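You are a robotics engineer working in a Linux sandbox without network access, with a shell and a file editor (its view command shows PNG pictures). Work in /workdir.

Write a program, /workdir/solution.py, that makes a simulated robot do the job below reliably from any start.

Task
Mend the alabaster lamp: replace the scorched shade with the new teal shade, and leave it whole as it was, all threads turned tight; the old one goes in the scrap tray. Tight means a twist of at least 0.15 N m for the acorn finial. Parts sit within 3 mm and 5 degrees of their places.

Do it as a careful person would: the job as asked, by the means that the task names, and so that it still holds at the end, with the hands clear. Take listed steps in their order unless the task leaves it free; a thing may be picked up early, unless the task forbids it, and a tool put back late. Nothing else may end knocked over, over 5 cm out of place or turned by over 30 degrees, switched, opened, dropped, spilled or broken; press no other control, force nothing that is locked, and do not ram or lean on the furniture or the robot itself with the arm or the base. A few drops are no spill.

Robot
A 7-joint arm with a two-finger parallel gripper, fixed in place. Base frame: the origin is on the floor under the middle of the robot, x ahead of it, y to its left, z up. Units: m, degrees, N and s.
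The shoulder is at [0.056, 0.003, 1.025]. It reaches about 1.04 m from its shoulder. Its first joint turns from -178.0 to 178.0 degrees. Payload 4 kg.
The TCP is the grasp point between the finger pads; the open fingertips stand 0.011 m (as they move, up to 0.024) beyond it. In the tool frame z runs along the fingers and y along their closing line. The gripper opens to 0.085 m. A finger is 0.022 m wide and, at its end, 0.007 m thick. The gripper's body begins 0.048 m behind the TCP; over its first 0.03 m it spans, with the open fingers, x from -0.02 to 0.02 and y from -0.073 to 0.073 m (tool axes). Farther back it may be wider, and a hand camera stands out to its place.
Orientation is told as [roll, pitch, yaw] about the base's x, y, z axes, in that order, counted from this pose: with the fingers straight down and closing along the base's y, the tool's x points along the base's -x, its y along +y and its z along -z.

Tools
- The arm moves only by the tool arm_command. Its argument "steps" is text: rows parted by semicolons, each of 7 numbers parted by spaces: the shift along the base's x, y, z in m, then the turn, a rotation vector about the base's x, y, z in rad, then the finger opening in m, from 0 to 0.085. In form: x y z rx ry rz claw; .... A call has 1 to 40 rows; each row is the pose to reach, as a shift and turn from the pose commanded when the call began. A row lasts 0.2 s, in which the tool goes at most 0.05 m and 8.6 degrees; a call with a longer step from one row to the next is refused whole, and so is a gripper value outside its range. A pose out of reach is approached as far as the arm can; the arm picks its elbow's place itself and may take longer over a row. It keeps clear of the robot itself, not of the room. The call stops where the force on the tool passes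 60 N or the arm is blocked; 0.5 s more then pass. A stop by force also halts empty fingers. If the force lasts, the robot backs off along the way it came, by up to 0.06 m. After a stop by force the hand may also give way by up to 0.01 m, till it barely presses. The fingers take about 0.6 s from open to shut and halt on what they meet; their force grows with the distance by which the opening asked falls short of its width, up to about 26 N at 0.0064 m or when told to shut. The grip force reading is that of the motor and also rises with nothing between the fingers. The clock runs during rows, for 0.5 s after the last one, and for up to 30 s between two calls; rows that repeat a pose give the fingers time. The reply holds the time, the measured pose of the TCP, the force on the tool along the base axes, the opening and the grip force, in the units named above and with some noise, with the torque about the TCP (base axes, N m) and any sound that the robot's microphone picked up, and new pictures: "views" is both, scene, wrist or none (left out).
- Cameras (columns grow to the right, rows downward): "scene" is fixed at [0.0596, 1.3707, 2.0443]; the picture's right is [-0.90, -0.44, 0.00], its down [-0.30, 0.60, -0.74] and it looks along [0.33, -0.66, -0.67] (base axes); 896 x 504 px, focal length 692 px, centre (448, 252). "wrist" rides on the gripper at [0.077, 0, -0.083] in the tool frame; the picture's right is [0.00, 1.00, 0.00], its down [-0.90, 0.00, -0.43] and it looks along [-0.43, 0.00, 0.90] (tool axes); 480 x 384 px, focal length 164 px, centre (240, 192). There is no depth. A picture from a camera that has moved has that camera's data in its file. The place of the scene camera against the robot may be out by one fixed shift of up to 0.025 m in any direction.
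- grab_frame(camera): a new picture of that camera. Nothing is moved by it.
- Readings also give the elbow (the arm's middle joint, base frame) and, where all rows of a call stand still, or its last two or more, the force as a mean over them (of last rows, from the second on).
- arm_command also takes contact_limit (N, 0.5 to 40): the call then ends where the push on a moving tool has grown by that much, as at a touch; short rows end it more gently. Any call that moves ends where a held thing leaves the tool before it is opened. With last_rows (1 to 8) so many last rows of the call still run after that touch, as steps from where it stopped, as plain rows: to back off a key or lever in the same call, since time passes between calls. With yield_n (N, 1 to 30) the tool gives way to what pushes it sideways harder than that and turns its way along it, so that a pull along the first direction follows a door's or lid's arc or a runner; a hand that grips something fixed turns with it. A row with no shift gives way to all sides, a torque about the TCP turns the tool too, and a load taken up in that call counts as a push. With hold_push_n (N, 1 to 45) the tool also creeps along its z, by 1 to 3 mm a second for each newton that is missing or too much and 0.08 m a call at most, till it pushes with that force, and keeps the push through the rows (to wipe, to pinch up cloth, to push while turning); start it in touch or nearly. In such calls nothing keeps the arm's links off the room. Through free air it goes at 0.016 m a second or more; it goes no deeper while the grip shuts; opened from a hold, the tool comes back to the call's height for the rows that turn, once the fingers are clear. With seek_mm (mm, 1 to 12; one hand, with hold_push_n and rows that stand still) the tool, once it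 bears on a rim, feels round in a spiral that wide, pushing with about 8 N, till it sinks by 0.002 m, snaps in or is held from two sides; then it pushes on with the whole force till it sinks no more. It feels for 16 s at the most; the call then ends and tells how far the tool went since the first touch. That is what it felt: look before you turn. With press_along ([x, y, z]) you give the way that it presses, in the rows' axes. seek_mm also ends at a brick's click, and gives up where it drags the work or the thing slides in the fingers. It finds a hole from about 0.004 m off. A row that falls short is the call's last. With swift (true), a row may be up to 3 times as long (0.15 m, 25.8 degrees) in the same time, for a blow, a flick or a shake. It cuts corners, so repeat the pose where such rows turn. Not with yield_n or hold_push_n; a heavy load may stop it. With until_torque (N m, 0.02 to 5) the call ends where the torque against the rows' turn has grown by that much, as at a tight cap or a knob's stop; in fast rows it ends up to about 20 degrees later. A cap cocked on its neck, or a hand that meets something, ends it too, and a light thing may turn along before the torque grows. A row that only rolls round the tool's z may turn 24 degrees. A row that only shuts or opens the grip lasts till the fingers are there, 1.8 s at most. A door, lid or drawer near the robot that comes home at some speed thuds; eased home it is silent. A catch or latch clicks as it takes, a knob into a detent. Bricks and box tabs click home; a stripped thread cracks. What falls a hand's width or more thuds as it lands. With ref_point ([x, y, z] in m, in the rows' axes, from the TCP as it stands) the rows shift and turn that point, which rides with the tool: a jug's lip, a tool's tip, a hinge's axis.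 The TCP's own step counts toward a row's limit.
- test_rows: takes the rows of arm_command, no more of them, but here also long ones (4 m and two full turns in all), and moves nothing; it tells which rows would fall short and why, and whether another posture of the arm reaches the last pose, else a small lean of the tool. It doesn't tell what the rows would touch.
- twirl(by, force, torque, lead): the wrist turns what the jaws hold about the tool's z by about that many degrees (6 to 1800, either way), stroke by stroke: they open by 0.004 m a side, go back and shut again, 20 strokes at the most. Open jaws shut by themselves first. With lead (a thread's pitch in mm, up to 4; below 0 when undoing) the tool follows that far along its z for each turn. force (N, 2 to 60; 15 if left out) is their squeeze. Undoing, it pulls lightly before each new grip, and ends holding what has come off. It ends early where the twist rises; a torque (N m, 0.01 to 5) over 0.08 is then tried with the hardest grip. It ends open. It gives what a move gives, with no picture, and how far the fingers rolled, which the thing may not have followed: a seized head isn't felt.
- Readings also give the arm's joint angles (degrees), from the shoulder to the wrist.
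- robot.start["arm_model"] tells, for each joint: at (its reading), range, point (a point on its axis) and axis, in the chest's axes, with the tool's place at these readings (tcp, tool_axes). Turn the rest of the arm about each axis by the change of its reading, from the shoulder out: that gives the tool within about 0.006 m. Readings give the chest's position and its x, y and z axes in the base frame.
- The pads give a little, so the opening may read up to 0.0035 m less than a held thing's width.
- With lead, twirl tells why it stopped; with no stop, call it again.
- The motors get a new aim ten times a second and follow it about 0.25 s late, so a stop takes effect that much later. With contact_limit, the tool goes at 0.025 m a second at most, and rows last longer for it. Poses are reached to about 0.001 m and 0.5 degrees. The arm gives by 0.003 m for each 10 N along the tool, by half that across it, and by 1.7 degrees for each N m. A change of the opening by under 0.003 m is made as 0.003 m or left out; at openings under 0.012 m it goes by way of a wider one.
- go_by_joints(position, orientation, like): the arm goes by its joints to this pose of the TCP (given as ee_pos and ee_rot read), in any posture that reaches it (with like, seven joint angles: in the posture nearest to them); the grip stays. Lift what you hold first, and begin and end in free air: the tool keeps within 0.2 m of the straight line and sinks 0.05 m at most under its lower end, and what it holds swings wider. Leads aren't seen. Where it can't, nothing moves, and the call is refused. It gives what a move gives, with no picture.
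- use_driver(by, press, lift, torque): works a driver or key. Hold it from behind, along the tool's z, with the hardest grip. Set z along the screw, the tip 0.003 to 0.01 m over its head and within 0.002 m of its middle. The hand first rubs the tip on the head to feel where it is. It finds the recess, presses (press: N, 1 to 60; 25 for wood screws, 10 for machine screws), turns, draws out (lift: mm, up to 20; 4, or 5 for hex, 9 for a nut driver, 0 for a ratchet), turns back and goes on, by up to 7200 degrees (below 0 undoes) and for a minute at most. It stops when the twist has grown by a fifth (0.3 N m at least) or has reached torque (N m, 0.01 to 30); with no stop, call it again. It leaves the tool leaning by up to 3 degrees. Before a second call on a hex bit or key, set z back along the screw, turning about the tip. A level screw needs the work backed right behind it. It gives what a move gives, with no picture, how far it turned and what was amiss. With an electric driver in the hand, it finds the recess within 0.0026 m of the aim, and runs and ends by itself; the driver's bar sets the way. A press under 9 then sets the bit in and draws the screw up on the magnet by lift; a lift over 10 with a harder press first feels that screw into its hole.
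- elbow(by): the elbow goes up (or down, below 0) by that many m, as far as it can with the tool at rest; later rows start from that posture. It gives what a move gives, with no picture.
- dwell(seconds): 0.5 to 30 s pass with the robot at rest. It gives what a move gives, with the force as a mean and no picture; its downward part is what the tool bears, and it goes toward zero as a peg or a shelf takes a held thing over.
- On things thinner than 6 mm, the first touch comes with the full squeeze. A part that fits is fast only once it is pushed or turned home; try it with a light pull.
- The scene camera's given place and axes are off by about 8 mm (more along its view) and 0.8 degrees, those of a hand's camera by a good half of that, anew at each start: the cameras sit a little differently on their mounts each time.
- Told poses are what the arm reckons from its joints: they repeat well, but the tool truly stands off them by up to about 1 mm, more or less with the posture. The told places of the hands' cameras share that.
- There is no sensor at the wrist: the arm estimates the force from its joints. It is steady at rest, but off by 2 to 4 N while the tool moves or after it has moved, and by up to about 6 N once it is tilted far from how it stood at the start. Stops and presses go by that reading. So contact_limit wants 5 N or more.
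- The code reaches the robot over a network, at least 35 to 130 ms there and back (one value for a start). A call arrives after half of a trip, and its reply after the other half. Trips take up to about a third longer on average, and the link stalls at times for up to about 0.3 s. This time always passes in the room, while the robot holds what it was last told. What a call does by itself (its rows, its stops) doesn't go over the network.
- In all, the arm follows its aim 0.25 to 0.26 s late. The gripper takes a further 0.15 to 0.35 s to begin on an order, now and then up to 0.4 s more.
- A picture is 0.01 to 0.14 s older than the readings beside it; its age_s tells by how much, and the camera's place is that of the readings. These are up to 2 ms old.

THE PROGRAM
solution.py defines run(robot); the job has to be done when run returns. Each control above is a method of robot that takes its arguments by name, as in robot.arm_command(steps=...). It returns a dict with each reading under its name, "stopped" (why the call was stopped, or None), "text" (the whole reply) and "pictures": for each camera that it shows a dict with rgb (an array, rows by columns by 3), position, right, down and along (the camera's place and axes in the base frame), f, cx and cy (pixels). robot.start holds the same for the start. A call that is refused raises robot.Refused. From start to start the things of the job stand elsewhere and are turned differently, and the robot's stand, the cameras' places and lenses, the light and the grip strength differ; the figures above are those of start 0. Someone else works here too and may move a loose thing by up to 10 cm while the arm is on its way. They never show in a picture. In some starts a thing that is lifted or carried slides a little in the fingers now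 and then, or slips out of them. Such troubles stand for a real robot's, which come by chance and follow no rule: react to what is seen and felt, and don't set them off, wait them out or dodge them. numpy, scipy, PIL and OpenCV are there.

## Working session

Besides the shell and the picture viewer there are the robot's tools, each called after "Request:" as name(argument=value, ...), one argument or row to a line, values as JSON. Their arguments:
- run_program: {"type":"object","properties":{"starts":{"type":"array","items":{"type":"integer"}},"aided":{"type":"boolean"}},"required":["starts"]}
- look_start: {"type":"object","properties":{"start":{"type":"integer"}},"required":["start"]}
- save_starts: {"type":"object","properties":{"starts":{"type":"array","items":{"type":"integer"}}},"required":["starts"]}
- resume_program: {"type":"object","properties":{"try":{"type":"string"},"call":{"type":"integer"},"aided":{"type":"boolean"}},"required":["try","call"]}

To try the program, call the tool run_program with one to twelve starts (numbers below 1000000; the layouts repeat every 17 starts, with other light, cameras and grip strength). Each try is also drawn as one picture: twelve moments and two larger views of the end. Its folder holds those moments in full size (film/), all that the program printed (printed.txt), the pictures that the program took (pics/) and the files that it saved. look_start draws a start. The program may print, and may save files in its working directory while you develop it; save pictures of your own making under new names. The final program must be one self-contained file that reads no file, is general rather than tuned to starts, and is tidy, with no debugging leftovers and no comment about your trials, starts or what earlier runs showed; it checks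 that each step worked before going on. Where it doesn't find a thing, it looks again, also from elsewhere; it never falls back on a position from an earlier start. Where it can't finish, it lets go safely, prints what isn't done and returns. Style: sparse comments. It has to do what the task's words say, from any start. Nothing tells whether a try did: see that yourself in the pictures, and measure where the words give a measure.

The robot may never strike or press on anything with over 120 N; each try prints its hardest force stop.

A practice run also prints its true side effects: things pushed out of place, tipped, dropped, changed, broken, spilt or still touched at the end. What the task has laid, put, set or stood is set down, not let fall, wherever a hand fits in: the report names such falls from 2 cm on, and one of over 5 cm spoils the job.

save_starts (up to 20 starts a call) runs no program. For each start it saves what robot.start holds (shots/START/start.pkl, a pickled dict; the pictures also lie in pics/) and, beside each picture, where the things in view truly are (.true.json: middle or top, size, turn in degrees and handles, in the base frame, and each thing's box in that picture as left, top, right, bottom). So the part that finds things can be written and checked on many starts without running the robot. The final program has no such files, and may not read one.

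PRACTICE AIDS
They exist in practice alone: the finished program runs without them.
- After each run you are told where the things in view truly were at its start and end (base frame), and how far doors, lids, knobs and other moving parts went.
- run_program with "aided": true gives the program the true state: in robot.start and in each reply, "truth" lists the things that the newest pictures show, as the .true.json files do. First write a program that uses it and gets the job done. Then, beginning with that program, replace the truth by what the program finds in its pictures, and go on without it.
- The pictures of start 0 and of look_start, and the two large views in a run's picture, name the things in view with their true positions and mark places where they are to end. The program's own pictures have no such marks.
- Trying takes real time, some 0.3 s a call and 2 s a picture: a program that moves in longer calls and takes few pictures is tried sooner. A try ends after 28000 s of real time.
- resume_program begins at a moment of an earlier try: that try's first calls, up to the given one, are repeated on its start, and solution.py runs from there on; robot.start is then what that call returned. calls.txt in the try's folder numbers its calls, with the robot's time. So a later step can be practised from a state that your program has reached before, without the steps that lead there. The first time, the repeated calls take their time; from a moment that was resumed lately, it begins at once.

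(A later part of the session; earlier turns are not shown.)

```bash
cd /workdir; grep -n "survey:" runs/016_start2/trace.txt | cut -c1-250; grep -n -A14 "fshad:" runs/016_start2/trace.txt | head -24 | cut -c1-170
```

```text
25:    survey: table 0.7400 mount [3.5, -3.9, 1.5, 4.7, -0.7, 5.9] lamp [670.2, 148.9] tray (array([ 0.64886018, -0.16579106]), np.float64(1.1111111111111112)) teal [0.72787172 0.46675943]
100:410 fshad:fetch>pick  [0.6807, 0.4301, 0.9301] [0.1, 19.8, -145.4] w0.018 F[0.3, 0.3, 1.1]   
101-  pic 19 fetch>pick
102-    find_lying: teal shade None
103:414 fshad:fetch>pick>seek>overviews  [0.6804, 0.4301, 1.1847] [0.1, 31.5, -145.1] w0.018 F[-0.6, 1.6, 0.9]   
104:418 fshad:fetch>pick>seek>overviews  [0.51, 0.0802, 1.2245] [-2.0, 9.8, -179.8] w0.0853 F[-0.8, 0.8, -0.4]   
105-  pic 20 fetch>pick>seek>overviews
106-    find_lying: teal shade [727.7, 466.9, 740.0] tilt [0. 0.] err[-7.3, 0.9] tilt0
107:423 fshad:fetch>pick  [0.6792, 0.4325, 0.9302] [0.1, 19.5, -144.9] w0.018 F[-1.1, 0.5, 0.4]   
108-  pic 21 fetch>pick
109-    find_lying: teal shade None
110:427 fshad:fetch>pick>seek>overviews  [0.6789, 0.4328, 1.1842] [0.0, 31.5, -144.8] w0.018 F[-1.1, 0.4, 1.1]   
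111:430 fshad:fetch>pick>seek>overviews  [0.5099, 0.0798, 1.2245] [-2.0, 9.9, -179.8] w0.0853 F[-1.0, 0.1, -0.6]   
112-  pic 22 fetch>pick>seek>overviews
113-    find_lying: teal shade [727.6, 466.7, 740.0] tilt [0. 0.] err[-7.4, 0.7] tilt0
114:435 fshad:fetch>pick  [0.6788, 0.4326, 0.9301] [0.1, 19.4, -144.8] w0.018 F[-0.2, 0.4, 0.6]   
115-  pic 23 fetch>pick
116-    find_lying: teal shade None
117:439 fshad:fetch>pick>seek>overviews  [0.679, 0.4327, 1.1851] [0.3, 31.6, -144.6] w0.018 F[-1.0, 0.3, 0.6]   
118:443 fshad:fetch>pick>seek>overviews  [0.5102, 0.0802, 1.2249] [-1.8, 10.0, -179.8] w0.0853 F[-0.8, -0.5, -0.9]   
119-  pic 24 fetch>pick>seek>overviews
120-    find_lying: teal shade [728.1, 466.9, 740.0] tilt [0. 0.] err[-6.9, 0.9] tilt0
121:448 fshad:fetch>pick  [0.6796, 0.4326, 0.9303] [0.1, 19.7, -145.1] w0.0183 F[-1.2, 0.4, 0.7]   
122-  pic 25 fetch>pick
123-    find_lying: teal shade None
```

```bash
cd /workdir/dev; wc -l motion.py vision.py parts.py job.py harness.py; cat motion.py
```

```text
  178 motion.py
  279 vision.py
   38 parts.py
  528 job.py
   51 harness.py
 1074 total
import numpy as np
import cv2
from scipy.optimize import least_squares
from scipy.spatial.transform import Rotation

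UP = np.array([0.0, 0.0, 1.0])
FLIP = np.diag([-1.0, 1.0, -1.0])
STRETCH = 0.992
OPEN = 0.085
STUD_TOP = 0.22
SPOKE_HEIGHT = 0.095
TRAY_HALF = 0.111


class Trouble(Exception):
    """The job can't go on."""


class Setback(Trouble):
    """A step went wrong and can be begun again."""


def at(xy, z):
    return np.array([xy[0], xy[1], z])


def wrap(angle, period=360.0):
    return (angle + period / 2) % period - period / 2


def heading(degrees):
    return np.array([np.cos(np.radians(degrees)), np.sin(np.radians(degrees))])


def tip_length(opening):
    """How far the fingertips stand beyond the TCP."""
    return np.interp(opening, [0.0, 0.025, 0.045, 0.065, 0.085], [0.024, 0.0238, 0.022, 0.018, 0.011])


class Arm:
    """Absolute moves. A pose is a TCP position, a yaw, and a lean away from the shoulder."""

    def __init__(self, robot):
        self.robot = robot
        self.claw = OPEN
        model = robot.start["arm_model"]
        joints = np.array(model["point"])
        self.shoulder = at(joints[0], joints[1][2]) + robot.start["chest position"]
        self.span = np.linalg.norm(joints[3] - joints[1]) + np.linalg.norm(joints[5] - joints[3])
        self.hand = np.linalg.norm(model["tcp"] - joints[5])
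        self.adopt(robot.start)

    @property
    def position(self):
        return np.array(self.state["ee_pos"], float)

    @property
    def turn(self):
        return Rotation.from_euler("xyz", self.state["ee_rot"], degrees=True)

    @property
    def width(self):
        return self.state["grip_width"]

    @property
    def lost_hold(self):
        return "left the tool" in (self.state["stopped"] or "")

    def azimuth(self, p):
        return np.degrees(np.arctan2(p[1] - self.shoulder[1], p[0] - self.shoulder[0]))

    def radius(self, p):
        return np.linalg.norm(np.asarray(p)[:2] - self.shoulder[:2])

    def easy_yaw(self, p):
        """The yaw at which the last joint is in the middle of its range."""
        return self.azimuth(p) - 180.0

    def attitude(self, p, yaw, lean=0.0):
        side = at(heading(self.azimuth(p) - 90), 0.0)
        return Rotation.from_rotvec(side * np.radians(lean)) * Rotation.from_euler("z", yaw, degrees=True)

    def axes(self, p, yaw, lean=0.0):
        return self.attitude(p, yaw, lean).as_matrix() @ FLIP

    def lean_needed(self, p, stretch=STRETCH):
        leans = np.arange(0.0, 60.0, 0.25)
        out = self.radius(p) - self.hand * np.sin(np.radians(leans))
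        up = p[2] + self.hand * np.cos(np.radians(leans)) - self.shoulder[2]
        fits = np.hypot(out, up) <= stretch * self.span
        return leans[np.argmax(fits)] if fits.any() else leans[-1]

    def adopt(self, reply):
        self.state = reply
        self.aim, self.aim_turn = self.position, self.turn
        w = self.turn.as_quat()
        rough = self.easy_yaw(self.aim) + reply["joint angles"][6]
        self.yaw = rough + wrap(np.degrees(2 * np.arctan2(w[2], w[3])) - rough)
        self.lean = 0.0

    def send(self, poses, **options):
        """Runs (position, yaw, lean) rows; tells whether all of them ran."""
        for first in range(0, len(poses), 40):
            batch = poses[first:first + 40]
            turns = [self.attitude(*pose) for pose in batch]
            rows = [[*(pose[0] - self.aim), *(turn * self.aim_turn.inv()).as_rotvec(), self.claw]
                    for pose, turn in zip(batch, turns)]
            steps = "; ".join(" ".join(f"{v:.5f}" for v in row) for row in rows)
            begin = self.aim
            self.state = self.robot.arm_command(steps=steps, **options)
            last = len(batch) - 1
            if self.state["stopped"]:
                last = int(np.argmin([np.linalg.norm(pose[0] - self.position) + 0.1 * (turn * self.turn.inv()).magnitude()
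                                      for pose, turn in zip(batch, turns)]))
            self.aim, self.yaw, self.lean = batch[last]
            self.aim_turn = turns[last]
            if self.state["stopped"]:
                way = batch[last][0] - (batch[last - 1][0] if last else begin)
                self.aim = self.aim + way * (way @ (self.position - self.aim)) / max(way @ way, 1e-12)
            if np.linalg.norm(self.position - self.aim) > 0.003:
                self.aim = self.position
            if (self.turn * self.aim_turn.inv()).magnitude() > np.radians(2):
                self.aim_turn = self.turn
            if self.state["stopped"]:
                return False
        return True

    def line(self, begin, end, step):
        (p0, yaw0, lean0), (p1, yaw1, lean1) = begin, end
        count = int(max(1, np.ceil(np.linalg.norm(p1 - p0) / step), np.ceil(abs(yaw1 - yaw0) / 7)))
        while True:
            poses = [begin]
            for s in np.arange(1, count + 1) / count:
                p = p0 + s * (p1 - p0)
                poses.append((p, yaw0 + s * (yaw1 - yaw0), max(lean0 + s * (lean1 - lean0), self.lean_needed(p))))
            turns = [self.attitude(*pose) for pose in poses]
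            if max((b * a.inv()).magnitude() for a, b in zip(turns, turns[1:])) < np.radians(7.5) or count > 80:
                return poses[1:]
            count += 1

    def move(self, *targets, yaw=None, lean=0.0, claw=None, step=0.03, **options):
        """Straight lines through the targets, leaning outward where the reach asks for it."""
        self.claw = self.claw if claw is None else claw
        targets = [np.array(t, float) for t in targets]
        easy = self.easy_yaw(targets[-1])
        yaw = self.yaw if yaw is None else easy + wrap(yaw - easy)
        lengths = np.cumsum([np.linalg.norm((b - a)[:2]) + 1e-6 for a, b in zip([self.aim] + targets, targets)])
        poses = [(self.aim, self.yaw, self.lean)]
        for target, done in zip(targets, lengths / lengths[-1]):
            end = (target, self.yaw + done * (yaw - self.yaw), max(done * lean, self.lean_needed(target)))
            poses += self.line(poses[-1], end, step)
        arrived = self.send(poses[1:], **options)
        if arrived and not options and len(poses) > 3:
            self.aim = self.aim + 0.3 * (self.position - self.aim)
        return arrived

    def feel_down(self, z, force=5.0, step=0.002):
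        """Sinks to z at most; tells whether something was met on the way."""
        return not self.move(at(self.aim, z), lean=self.lean, step=step, contact_limit=force)

    def jaws(self, opening):
        self.claw = opening
        self.state = self.robot.arm_command(steps=f"0 0 0 0 0 0 {opening:.4f}; " * 2 + f"0 0 0 0 0 0 {opening:.4f}")
        return self.width

    def unfold(self, p):
        """Goes to p in the plain posture: elbow up, last joint centred."""
        azimuth = self.azimuth(p)
        self.adopt(self.robot.go_by_joints(position=[float(v) for v in p], orientation=[0.0, 0.0, float(wrap(azimuth - 180))],
                                           like=[float(azimuth), 15.0, 0.0, 70.0, 0.0, 95.0, 0.0]))

    def raise_elbow(self):
        if abs(self.state["joint angles"][2]) > 20:
            self.state = self.robot.elbow(by=0.3)

    def twirl(self, **options):
        self.adopt(self.robot.twirl(**options))
        return self.state["stopped"] or ""
```

```bash
cd /workdir/dev; cat vision.py
```

```text
def ramp(x, low, high):
    return np.clip((x - low) / (high - low), 0.0, 1.0).astype(np.float32)


def sample(image, pixels):
    flat = pixels.reshape(-1, 2).astype(np.float32)
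    count = len(flat)
    flat = np.vstack([flat, np.zeros((-count % 1024, 2), np.float32)]).reshape(-1, 1024, 2)
    values = cv2.remap(image, flat, None, cv2.INTER_LINEAR, borderMode=cv2.BORDER_REPLICATE)
    return values.reshape(-1, *image.shape[2:])[:count].reshape(pixels.shape[:-1] + image.shape[2:])


def grid(centre, reach, step):
    line = np.arange(-np.ceil(reach / step), np.ceil(reach / step) + 1) * step
    return np.stack(np.meshgrid(line, line, indexing="ij"), -1).reshape(-1, 2) + np.asarray(centre)[:2]


class View:
    """A white-balanced picture of the hand's camera. A ray is told by its run per unit of fall."""

    def __init__(self, picture, arm, balance, mount):
        self.rgb = (picture["rgb"] * balance).astype(np.float32)
        self.f, self.centre = picture["f"], np.array([picture["cx"], picture["cy"]]) - 0.5
        self.told_eye = np.array(picture["position"])
        self.told_axes = np.array([picture[k] for k in ("right", "down", "along")])
        self.maps = {}
        self.clear = np.pad(np.ones(np.array(self.rgb.shape[:2]) - 4, np.float32), 2)
        self.correct(mount)
        self.hide_gripper(arm)

    def correct(self, mount):
        self.eye = self.told_eye + mount[:3] @ self.told_axes
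        self.axes = Rotation.from_rotvec(mount[3:]).as_matrix() @ self.told_axes

    def project(self, rays):
        local = rays @ self.axes.T
        return self.f * local[..., :2] / np.maximum(local[..., 2:], 1e-6) + self.centre

    def pixel(self, points):
        return self.project(points - self.eye)

    def rays(self, pixels):
        flat = (pixels - self.centre) / self.f
        return flat @ self.axes[:2] + self.axes[2]

    def colour(self, name):
        """How well each pixel fits that colour, 0 to 1."""
        if not self.maps:
            r, g, b = np.moveaxis(np.log(cv2.GaussianBlur(self.rgb, (0, 0), 0.6) + 6), 2, 0)
            grey = ramp(np.maximum(abs(r - b), abs(r - g)), 0.2, 0.1)
            level = np.percentile(g[(grey > 0.5)], 75)
            self.maps = {
                "light": g - level,
                "bare": grey * ramp(g - level, -0.75, -0.5),
                "warm": ramp(r - b, 0.12, 0.3),
                "teal": ramp(g - r, 0.1, 0.3),
                "brass": ramp(r - b, 0.5, 0.85) * ramp(r - g, 0.5, 0.38),
                "copper": ramp(r - b, 0.4, 0.7) * ramp(r - g, 0.32, 0.42),
            }
            self.maps["metal"] = ramp(r - b, 0.3, 0.8)
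            self.maps["white"] = 3 * np.clip(self.maps["light"], -1, 1) - self.maps["warm"]
            self.maps["solid"] = 1 - self.maps["bare"]
            self.maps["cool"] = 1 - self.maps["warm"]
            self.maps["dark"] = -np.clip(self.maps["light"], -2, 1)
        return self.maps[name]

    def hide(self, points):
        """Leaves out of all searches what these points span."""
        depth = (points - self.eye) @ self.axes[2]
        if np.sum(depth > 0.005) > 2:
            pixels = np.clip(self.pixel(points[depth > 0.005]), -5000, 5000)
            cv2.fillConvexPoly(self.clear, cv2.convexHull(np.round(pixels).astype(np.int32)), 0.0)

    def hide_round(self, rings, foot, margin=0.002):
        ways = heading(np.arange(0, 360, 15)).T
        self.hide(np.array([foot + at((r + margin) * way, z) for r, z in rings for way in ways]))

    def hide_gripper(self, arm):
        inner, tip = arm.width / 2 - 0.0005, tip_length(arm.width)
        solids = [[(x, y, -0.08) for x in (-0.04, 0.036) for y in (-0.09, 0.09)]
                  + [(x, y, -0.04) for x in (-0.03, 0.021) for y in (-0.09, 0.09)]]
        for section in ([(inner, tip), (inner + 0.011, tip), (inner, -0.04), (inner + 0.034, -0.04)],
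                        [(inner, tip - 0.03), (inner + 0.036, tip - 0.03), (inner - 0.005, -0.05), (0.09, -0.05)]):
            solids += [[(x, side * y, z) for x in (-0.0115, 0.0115) for y, z in section] for side in (-1, 1)]
        for corners in solids:
            self.hide(arm.position + np.array(corners) @ (arm.turn.as_matrix() @ FLIP).T)


def support(eye, rings, ways):
    """For a round thing seen from eye (in its own frame): the outline's rays in each of these directions."""
    fall = np.maximum(eye[..., None, 2] - rings[:, 1], 1e-3)
    centres = -eye[..., None, :2] / fall[..., None]
    radii = rings[:, 0] / fall
    reach = centres @ ways.T + radii[..., None]
    ring = np.argmax(reach, -2)
    rays = np.take_along_axis(centres, ring[..., None], -2) + np.take_along_axis(radii, ring, -1)[..., None] * ways
    return np.concatenate([rays, -np.ones(rays.shape[:-1] + (1,))], -1)


def tilt_matrix(pose):
    return Rotation.from_rotvec([pose[3], pose[4], 0.0]).as_matrix()


class Edge:
    """The outline of coaxial rings (radius, height), with a colour inside that differs from the outside."""

    def __init__(self, rings, colour, count=36):
        self.rings, self.colour = np.array(rings, float), colour
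        self.ways = heading(np.arange(count) * 360.0 / count).T

    def trace(self, view, feet, tilt=np.eye(3)):
        """Pixels on the outline, and unit steps outward."""
        rays = support((view.eye - feet) @ tilt, self.rings, self.ways)
        pixels = view.project(rays @ tilt.T)
        out = view.project((rays + 1e-3 * np.c_[self.ways, np.zeros(len(self.ways))]) @ tilt.T) - pixels
        scale = np.linalg.norm(out, axis=-1, keepdims=True) + 1e-9
        return pixels, out / scale, scale[..., 0] * 1e3

    def contrast(self, view, feet, slack):
        pixels, out, scale = self.trace(view, feet)
        size = scale * self.rings[:, 0].max() / (view.eye[2] - feet[:, 2:] - self.rings[0, 1])
        depth = np.minimum(2.5 if self.colour in ("brass", "copper", "metal") else 1.5, 0.7 * size)
        inner, outer = pixels - depth[..., None] * out, pixels + (1.5 + slack) * out
        seen = sample(view.clear, inner) * sample(view.clear, outer)
        colour = view.colour(self.colour)
        step = np.clip(sample(colour, inner) - sample(colour, outer), -0.5, 1.0)
        return (seen * step).sum(-1) / np.maximum(seen.sum(-1), 0.35 * len(self.ways))

    def measure(self, view, pose, window):
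        """The nearest matching edges in the picture: pixels, directions, weights."""
        pixels, out, scale = self.trace(view, pose[:3], tilt_matrix(pose))
        offsets = np.arange(-window - 0.75, window + 0.76, 0.25)
        places = pixels[:, None] + offsets[:, None] * out[:, None]
        values = sample(view.rgb, places) @ CHANNELS[self.colour]
        steps = values[:, :-6] - values[:, 6:]
        best = np.argmax(steps * np.exp(-0.3 * (offsets[3:-3] / window) ** 2), 1)
        rows, middle = np.arange(len(best)), np.clip(best, 2, steps.shape[1] - 3)
        before, peak, after = (steps[rows, middle + k] for k in (-2, 0, 2))
        shift = np.clip(0.25 * (before - after) / np.minimum(before - 2 * peak + after, -1e-6), -0.5, 0.5)
        found = pixels + (offsets[middle + 3] + shift)[:, None] * out
        good = (best == middle) & (peak > 5) & (sample(view.clear, places).min(1) > 0.5)
        return found[good], self.ways[good], (scale * np.sqrt(np.clip(peak, 0, 40) / 40))[good]

    def misfit(self, view, pose, marks):
        pixels, ways, weights = marks
        tilt = tilt_matrix(pose)
        rays = view.rays(pixels) @ tilt
        model = support((view.eye - pose[:3]) @ tilt, self.rings, ways)
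        return weights * ((rays[:, :2] / -rays[:, 2:] - model[:, :2]) * ways).sum(1)


class Wall:
    """The colour of a shade's wall."""

    def __init__(self, colour):
        self.colour = colour
        self.points = np.array([at(r * heading(a), z) for a in range(0, 360, 20) for r, z in ((0.076, 0.02), (0.066, 0.055))])

    def contrast(self, view, feet, slack):
        pixels = view.pixel(feet[:, None] + self.points)
        seen = sample(view.clear, pixels)
        return (seen * sample(view.colour(self.colour), pixels)).sum(-1) / np.maximum(seen.sum(-1), 12)


CHANNELS = {name: np.array(weights, np.float32) for name, weights in {
    "white": (0.0, 0.5, 0.5), "dark": (-0.33, -0.33, -0.33), "warm": (1.0, 0.0, -1.2), "cool": (-1.0, 0.0, 1.2),
    "solid": (-0.33, -0.33, -0.33), "brass": (0.7, 0.0, -1.0), "copper": (0.7, 0.0, -1.0), "metal": (0.7, 0.0, -1.0)}.items()}


def refine(view, edges, pose, free=(0, 1), windows=(3.0, 1.5)):
    """Fits the free parts of a pose (foot x y z, tilt about x y); gives it with the share of outline that agrees."""
    pose, free = np.r_[pose, np.zeros(5 - len(pose))], list(free)
    begin = pose.copy()
    for window in windows:
        marks = [edge.measure(view, pose, window) for edge in edges]

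        def misfit(values):
            pose[free] = values
            return np.concatenate([edge.misfit(view, pose, m) for edge, m in zip(edges, marks)] + [(pose - begin)[free] * 20])

        fit = least_squares(misfit, pose[free], loss="cauchy", f_scale=0.3, x_scale=np.array([1, 1, 1, 15, 15])[free] * 1e-3)
        agree = np.sum(abs(misfit(fit.x)[:-len(free)]) < 0.5)
    return pose, agree / sum(len(edge.ways) for edge in edges)


def search(view, edges, centre, reach, allowed=None):
    """The foot near centre at which these outlines show best, and the contrast of each there."""
    step = 1.5 * (view.eye[2] - centre[2]) / view.f
    for last in (False, True):
        places = grid(centre, reach, step)
        feet = np.c_[places, np.full(len(places), centre[2])]
        feet = feet[allowed(places)] if allowed else feet
        if not len(feet):
            return centre, np.zeros(len(edges))
        scores = np.hstack([[edge.contrast(view, chunk, 0.0 if last else 0.7) for edge in edges]
                            for chunk in np.array_split(feet, len(feet) // 4000 + 1)])
        best = np.argmax(np.sqrt(np.maximum(scores, 0)).sum(0))
        centre, reach, step = feet[best], step, step / 3
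    return centre, scores[:, best]


def calibrate(views, poses, edge, foot, height_known):
    """Finds how the camera really sits on the hand from views of one outline; gives that, the foot and the misfit."""
    marks = [edge.measure(view, pose, 1.5) for view, pose in zip(views, poses)]
    spread = np.r_[[0.005] * 3, [0.008] * 3, 1.0, 1.0, 1e-5 if height_known else 1.0, [0.0003] * 3 * len(views)]

    def misfit(x):
        parts = []
        for view, mark, play in zip(views, marks, x[9:].reshape(-1, 3)):
            view.correct(x[:6])
            parts.append(edge.misfit(view, np.r_[foot + x[6:9] + play, 0, 0], mark))
        return np.concatenate(parts)

    x, weights = np.zeros(len(spread)), 1.0
    for scale in (1.0, 0.5, 0.3, 0.3):
        x = least_squares(lambda y: np.r_[weights * misfit(y), 0.3 * y / spread], x, x_scale=np.minimum(spread, 0.005)).x
        weights = 1 / np.hypot(1, misfit(x) / scale)
    return x[:6], foot + x[6:9], np.median(abs(misfit(x)))


def spoke_heading(view, pose):
    """The heading of one of a shade's three spokes, and how clearly they show."""
    angles = np.arange(0.0, 360.0, 1.0)
    along, across = heading(angles).T[:, None], heading(angles + 90).T[:, None]
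    radii = np.arange(0.016, 0.047, 0.002)[:, None]
    values, seen = [], 1.0
    for side in (0.0, -0.005, 0.005):
        flat = radii * along + side * across
        pixels = view.pixel(pose[:3] + np.dstack([flat, np.full(flat.shape[:2], SPOKE_HEIGHT)]) @ tilt_matrix(pose).T)
        values.append(sample(view.rgb, pixels) @ CHANNELS["brass"])
        seen = seen * sample(view.clear, pixels)
    ridge = np.clip(values[0] - np.maximum(values[1], values[2]), 0, 60) * seen
    scores = ridge.reshape(3, 120, -1).sum((0, 2)) / np.maximum(seen.reshape(3, 120, -1).sum((0, 2)), 16)
    near = np.arange(-4, 5) + np.argmax(scores)
    return np.average(near, weights=scores[near % 120] ** 2 + 1e-9), scores.max()


def find_lamp(view):
    """The foot of the diffuser disc: a white plate on a beige shade, with metal in its middle."""
    metal = (view.colour("metal") * view.clear > 0.6).astype(np.uint8)
    _, _, stats, middles = cv2.connectedComponentsWithStats(metal)
    best, found = 0.45, None
    for size, middle in zip(stats[1:, cv2.CC_STAT_AREA], middles[1:]):
        ray = view.rays(middle)
        if not 15 < size < 1500 or ray[2] > -0.5:
            continue
        for fall in np.geomspace(0.2, 0.6, 20):
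            foot, scores = search(view, LAMP_TOP, view.eye + ray * fall / -ray[2] - 0.025 * UP, 0.008)
            if scores.min() > best:
                best, found = scores.min(), foot
    return None if found is None else refine(view, [PLATE], found, free=(0, 1, 2))[0][:3]


def tray_rim(centre, turn, half=TRAY_HALF):
    side = np.c_[np.linspace(-half, half, 10)[:-1] + half / 9, np.full(9, half)]
    corners = [np.array([heading(turn + k), heading(turn + k + 90)]) for k in (0, 90, 180, 270)]
    return np.asarray(centre)[..., None, :2] + np.vstack([side @ corner for corner in corners])


def find_tray(view, table, centre, reach):
    """The middle and turn of a dark-rimmed grey square on the bare table, or None."""
    def read(name, places, turn, half, height):
        flat = tray_rim(places, turn, half)
        pixels = view.pixel(np.dstack([flat, np.full(flat.shape[:2], table + height)]))
        return sample(view.colour(name), pixels), sample(view.clear, pixels)

    turns, step = np.arange(0.0, 90.0, 10.0), 0.012
    for _ in range(3):
        places, scores = grid(centre, reach, step), []
        for turn in turns:
            (rim, seen), (outside, also) = read("light", places, turn, TRAY_HALF, 0.027), read("light", places, turn, 0.145, 0.015)
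            grey = read("cool", places, turn, TRAY_HALF, 0.027)[0] * read("bare", places, turn, 0.145, 0.015)[0]
            scores.append((np.clip(outside - rim, -0.2, 0.6) * grey * seen * also).sum(1) / np.maximum((seen * also).sum(1), 18))
        turn, place = np.unravel_index(np.argmax(scores), (len(turns), len(places)))
        centre, turn = places[place], turns[turn]
        turns, reach, step = turn + np.arange(-2, 3) * (turns[1] - turns[0]) / 3, step, step / 3
    return (centre, turn) if np.max(scores) > 0.25 else None
```

```bash
cd /workdir/dev; cat parts.py; cat harness.py; cat build.sh
```

```text
class Part:
    """Heights count from the part's foot; seat is that foot's height over the table when it is on the lamp."""

    def __init__(self, name, rings, cues, least, seat, grip, opening, widths, aside):
        self.name, self.rings, self.cues, self.least = name, np.array(rings), cues, np.array(least)
        self.edges = [cue for cue in cues if isinstance(cue, Edge)]
        self.seat, self.grip, self.opening, self.widths, self.aside = seat, grip, opening, widths, aside
        self.radius, self.height = self.rings.max(0)
        self.spoked = self.radius > 0.06


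SHADE_RINGS = [(0.0825, 0.0), (0.0553, 0.094), (0.0113, 0.104)]
PLATE = Edge([(0.049, 0.0), (0.049, 0.003)], "white", 72)
LAMP_TOP = [PLATE, Edge([(0.0825, -0.104), (0.0553, -0.012)], "solid"), Edge([(0.0167, 0.012), (0.0125, 0.036)], "metal", 18)]
SKIRT = Edge(SHADE_RINGS[:2], "solid", 48)
HUB = Edge([(0.0113, 0.094), (0.0113, 0.104)], "brass")
BORE = Edge([(0.0035, 0.104)], "dark", 16)
RIM = [Edge([(0.0553, 0.092), (0.0553, 0.094)], "warm", 48), Edge([(0.0513, 0.0925)], "cool", 48)]
SADDLE = Edge([(0.0115, 0.178), (0.0115, 0.18)], "brass")

FINIAL = Part("acorn finial", [(0.013, 0.0), (0.013, 0.014), (0.002, 0.03)],
              [Edge([(0.0126, 0.0), (0.0123, 0.0148), (0.002, 0.029)], "brass")], [0.35], seat=0.212, grip=0.0255, opening=0.04, widths=(0.022, 0.03), aside=0.025)
ROSETTE = Part("copper rosette", [(0.017, 0.0), (0.017, 0.01)], [Edge([(0.0167, 0.0), (0.0167, 0.0063)], "copper")],
               [0.5], seat=0.202, grip=0.025, opening=0.046, widths=(0.028, 0.037), aside=0.025)
DISC = Part("diffuser disc", [(0.049, 0.0), (0.049, 0.003), (0.011, 0.012)], [PLATE, Edge([(0.0035, 0.012)], "dark", 16)],
            [0.25, 0.3], seat=0.19, grip=0.0275, opening=0.038, widths=(0.018, 0.025), aside=0.07)
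OLD = Part("scorched shade", SHADE_RINGS, [SKIRT, HUB, Wall("warm")],
           [0.2, 0.25, 0.4], seat=0.086, grip=0.094, opening=0.018, widths=(0.0015, 0.007), aside=0.0)
NEW = Part("teal shade", SHADE_RINGS, [SKIRT, HUB, Wall("teal")],
           [0.2, 0.25, 0.25], seat=0.086, grip=0.094, opening=0.018, widths=(0.0015, 0.007), aside=0.01)

LAMP_RINGS = np.array([(0.084, 0.0), (0.084, 0.086), (0.056, 0.18), (0.05, 0.195), (0.017, 0.245)])
RIM_POST = np.array([(0.012, 0.0), (0.012, 0.03)])
HAND = np.array([(x, side * y, z, r) for side in (-1, 1) for x, y, z, r in
                 ((0, 0.028, 0.01, 0.013), (0, 0.036, -0.02, 0.02), (0, 0.05, -0.065, 0.025), (0.07, 0.025, -0.1, 0.035))]
                + [(0, 0, -z, 0.05) for z in (0.11, 0.16, 0.21, 0.26)])


import pickle, sys, traceback
_run = run
def run(robot):
    LOG = []; out = open('trace.txt', 'w'); ctx = {}
    def tag(): 
        return '>'.join(f.name for f in traceback.extract_stack() if f.name in TAGS)
    TAGS = {'survey','overviews','pick','fetch','over_lamp','unscrew','take_off','set_down','lay_aside','scrap','put_on','screw','withdraw','feel','shut_on','let_go','seek','check_seat','inspect','reseat'}
    class R:
        start = robot.start; Refused = robot.Refused
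        def __getattr__(s, n):
            f = getattr(robot, n)
            def g(**k):
                r = f(**k); j = ctx.get('job')
                if n == 'grab_frame':
                    T = {x['name']: x for x in r.get('truth', [])}
                    LOG.append((f"{ctx.get('part','')}:{tag()}", {a: b for a, b in j.arm.state.items() if a not in ('pictures', 'truth')}, dict(r, mount=j.bench.mount.copy(), table=j.bench.table, lamp=j.bench.lamp, offset=j.offset.copy())))
                    ctx['T'] = T
                    print(f"  pic {len(LOG)-1} {tag()}", file=out)
                else:
                    print(f"{r['time']:.0f} {ctx.get('part','')}:{tag()} {n if n!='arm_command' else ''} {r['ee_pos']} {r['ee_rot']} w{r['grip_width']} F{r['force']} {(r['stopped'] or '')[:70]} {r.get('heard') or ''} {r.get('fingers rolled','')}", file=out)
                out.flush(); return r
            return g
    oi = Job.__init__
    def init(s, r): oi(s, r); ctx['job'] = s
    Job.__init__ = init
    def truth(name):
        for k, x in ctx.get('T', {}).items():
            if name in k and 'centre' in x: return x
    def spy(cls, name, say):
        o = getattr(cls, name)
        def f(s, *a, **k):
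            if name in ('remove', 'fit'): ctx['part'] = name[0] + a[0].name.split()[-1][:4] + ('O' if a[0] is OLD else '')
            r = o(s, *a, **k)
            if say: print(f"    {name}: {say(s, r, *a)}", file=out)
            return r
        setattr(cls, name, f)
    mm = lambda v: np.round(np.array(v) * 1000, 1).tolist()
    def vs(name, xy):
        t = truth(name); return f" err{mm(np.array(xy[:2]) - t['centre'][:2])} tilt{t.get('tilt')}" if t else ''
    spy(Job, 'remove', None); spy(Job, 'fit', None)
    spy(Bench, 'survey', lambda s, r: f"table {s.table:.4f} mount {mm(s.mount)} lamp {mm(s.lamp)} tray {s.tray} teal {s.places[NEW]}")
    spy(Bench, 'find_lying', lambda s, r, v, p, *a: f"{p.name} " + ('None' if r is None else f"{mm(r[:3])} tilt {np.degrees(r[3:]).round(1)}" + vs(p.name, r)))
    spy(Bench, 'free_spot', lambda s, r, p, *a: f"{p.name} {mm(r[0]-s.lamp)} yaw {r[1]:.0f}")
    spy(Job, 'fix_lamp', lambda s, r, *a: f"{r} {mm(s.bench.lamp)}" + vs('base', s.bench.lamp))
    spy(Job, 'fix_held', lambda s, r, *a: f"tip {r} offset {mm(s.offset)}" + vs(s.held.name, s.arm.position + s.hanging()))
    spy(Job, 'is_on', lambda s, r, p, x: f"{r} short {x*1000:.1f}")
    try: _run(R())
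    finally:
        pickle.dump(LOG, open('log.pkl', 'wb')); out.close()
#!/bin/bash
cd /workdir/dev; cat motion.py vision.py parts.py job.py > ../solution.py
[ "$1" = final ] || cat harness.py >> ../solution.py
python3 -m py_compile ../solution.py; python3 -m pyflakes ../solution.py 2>/dev/null | head
```

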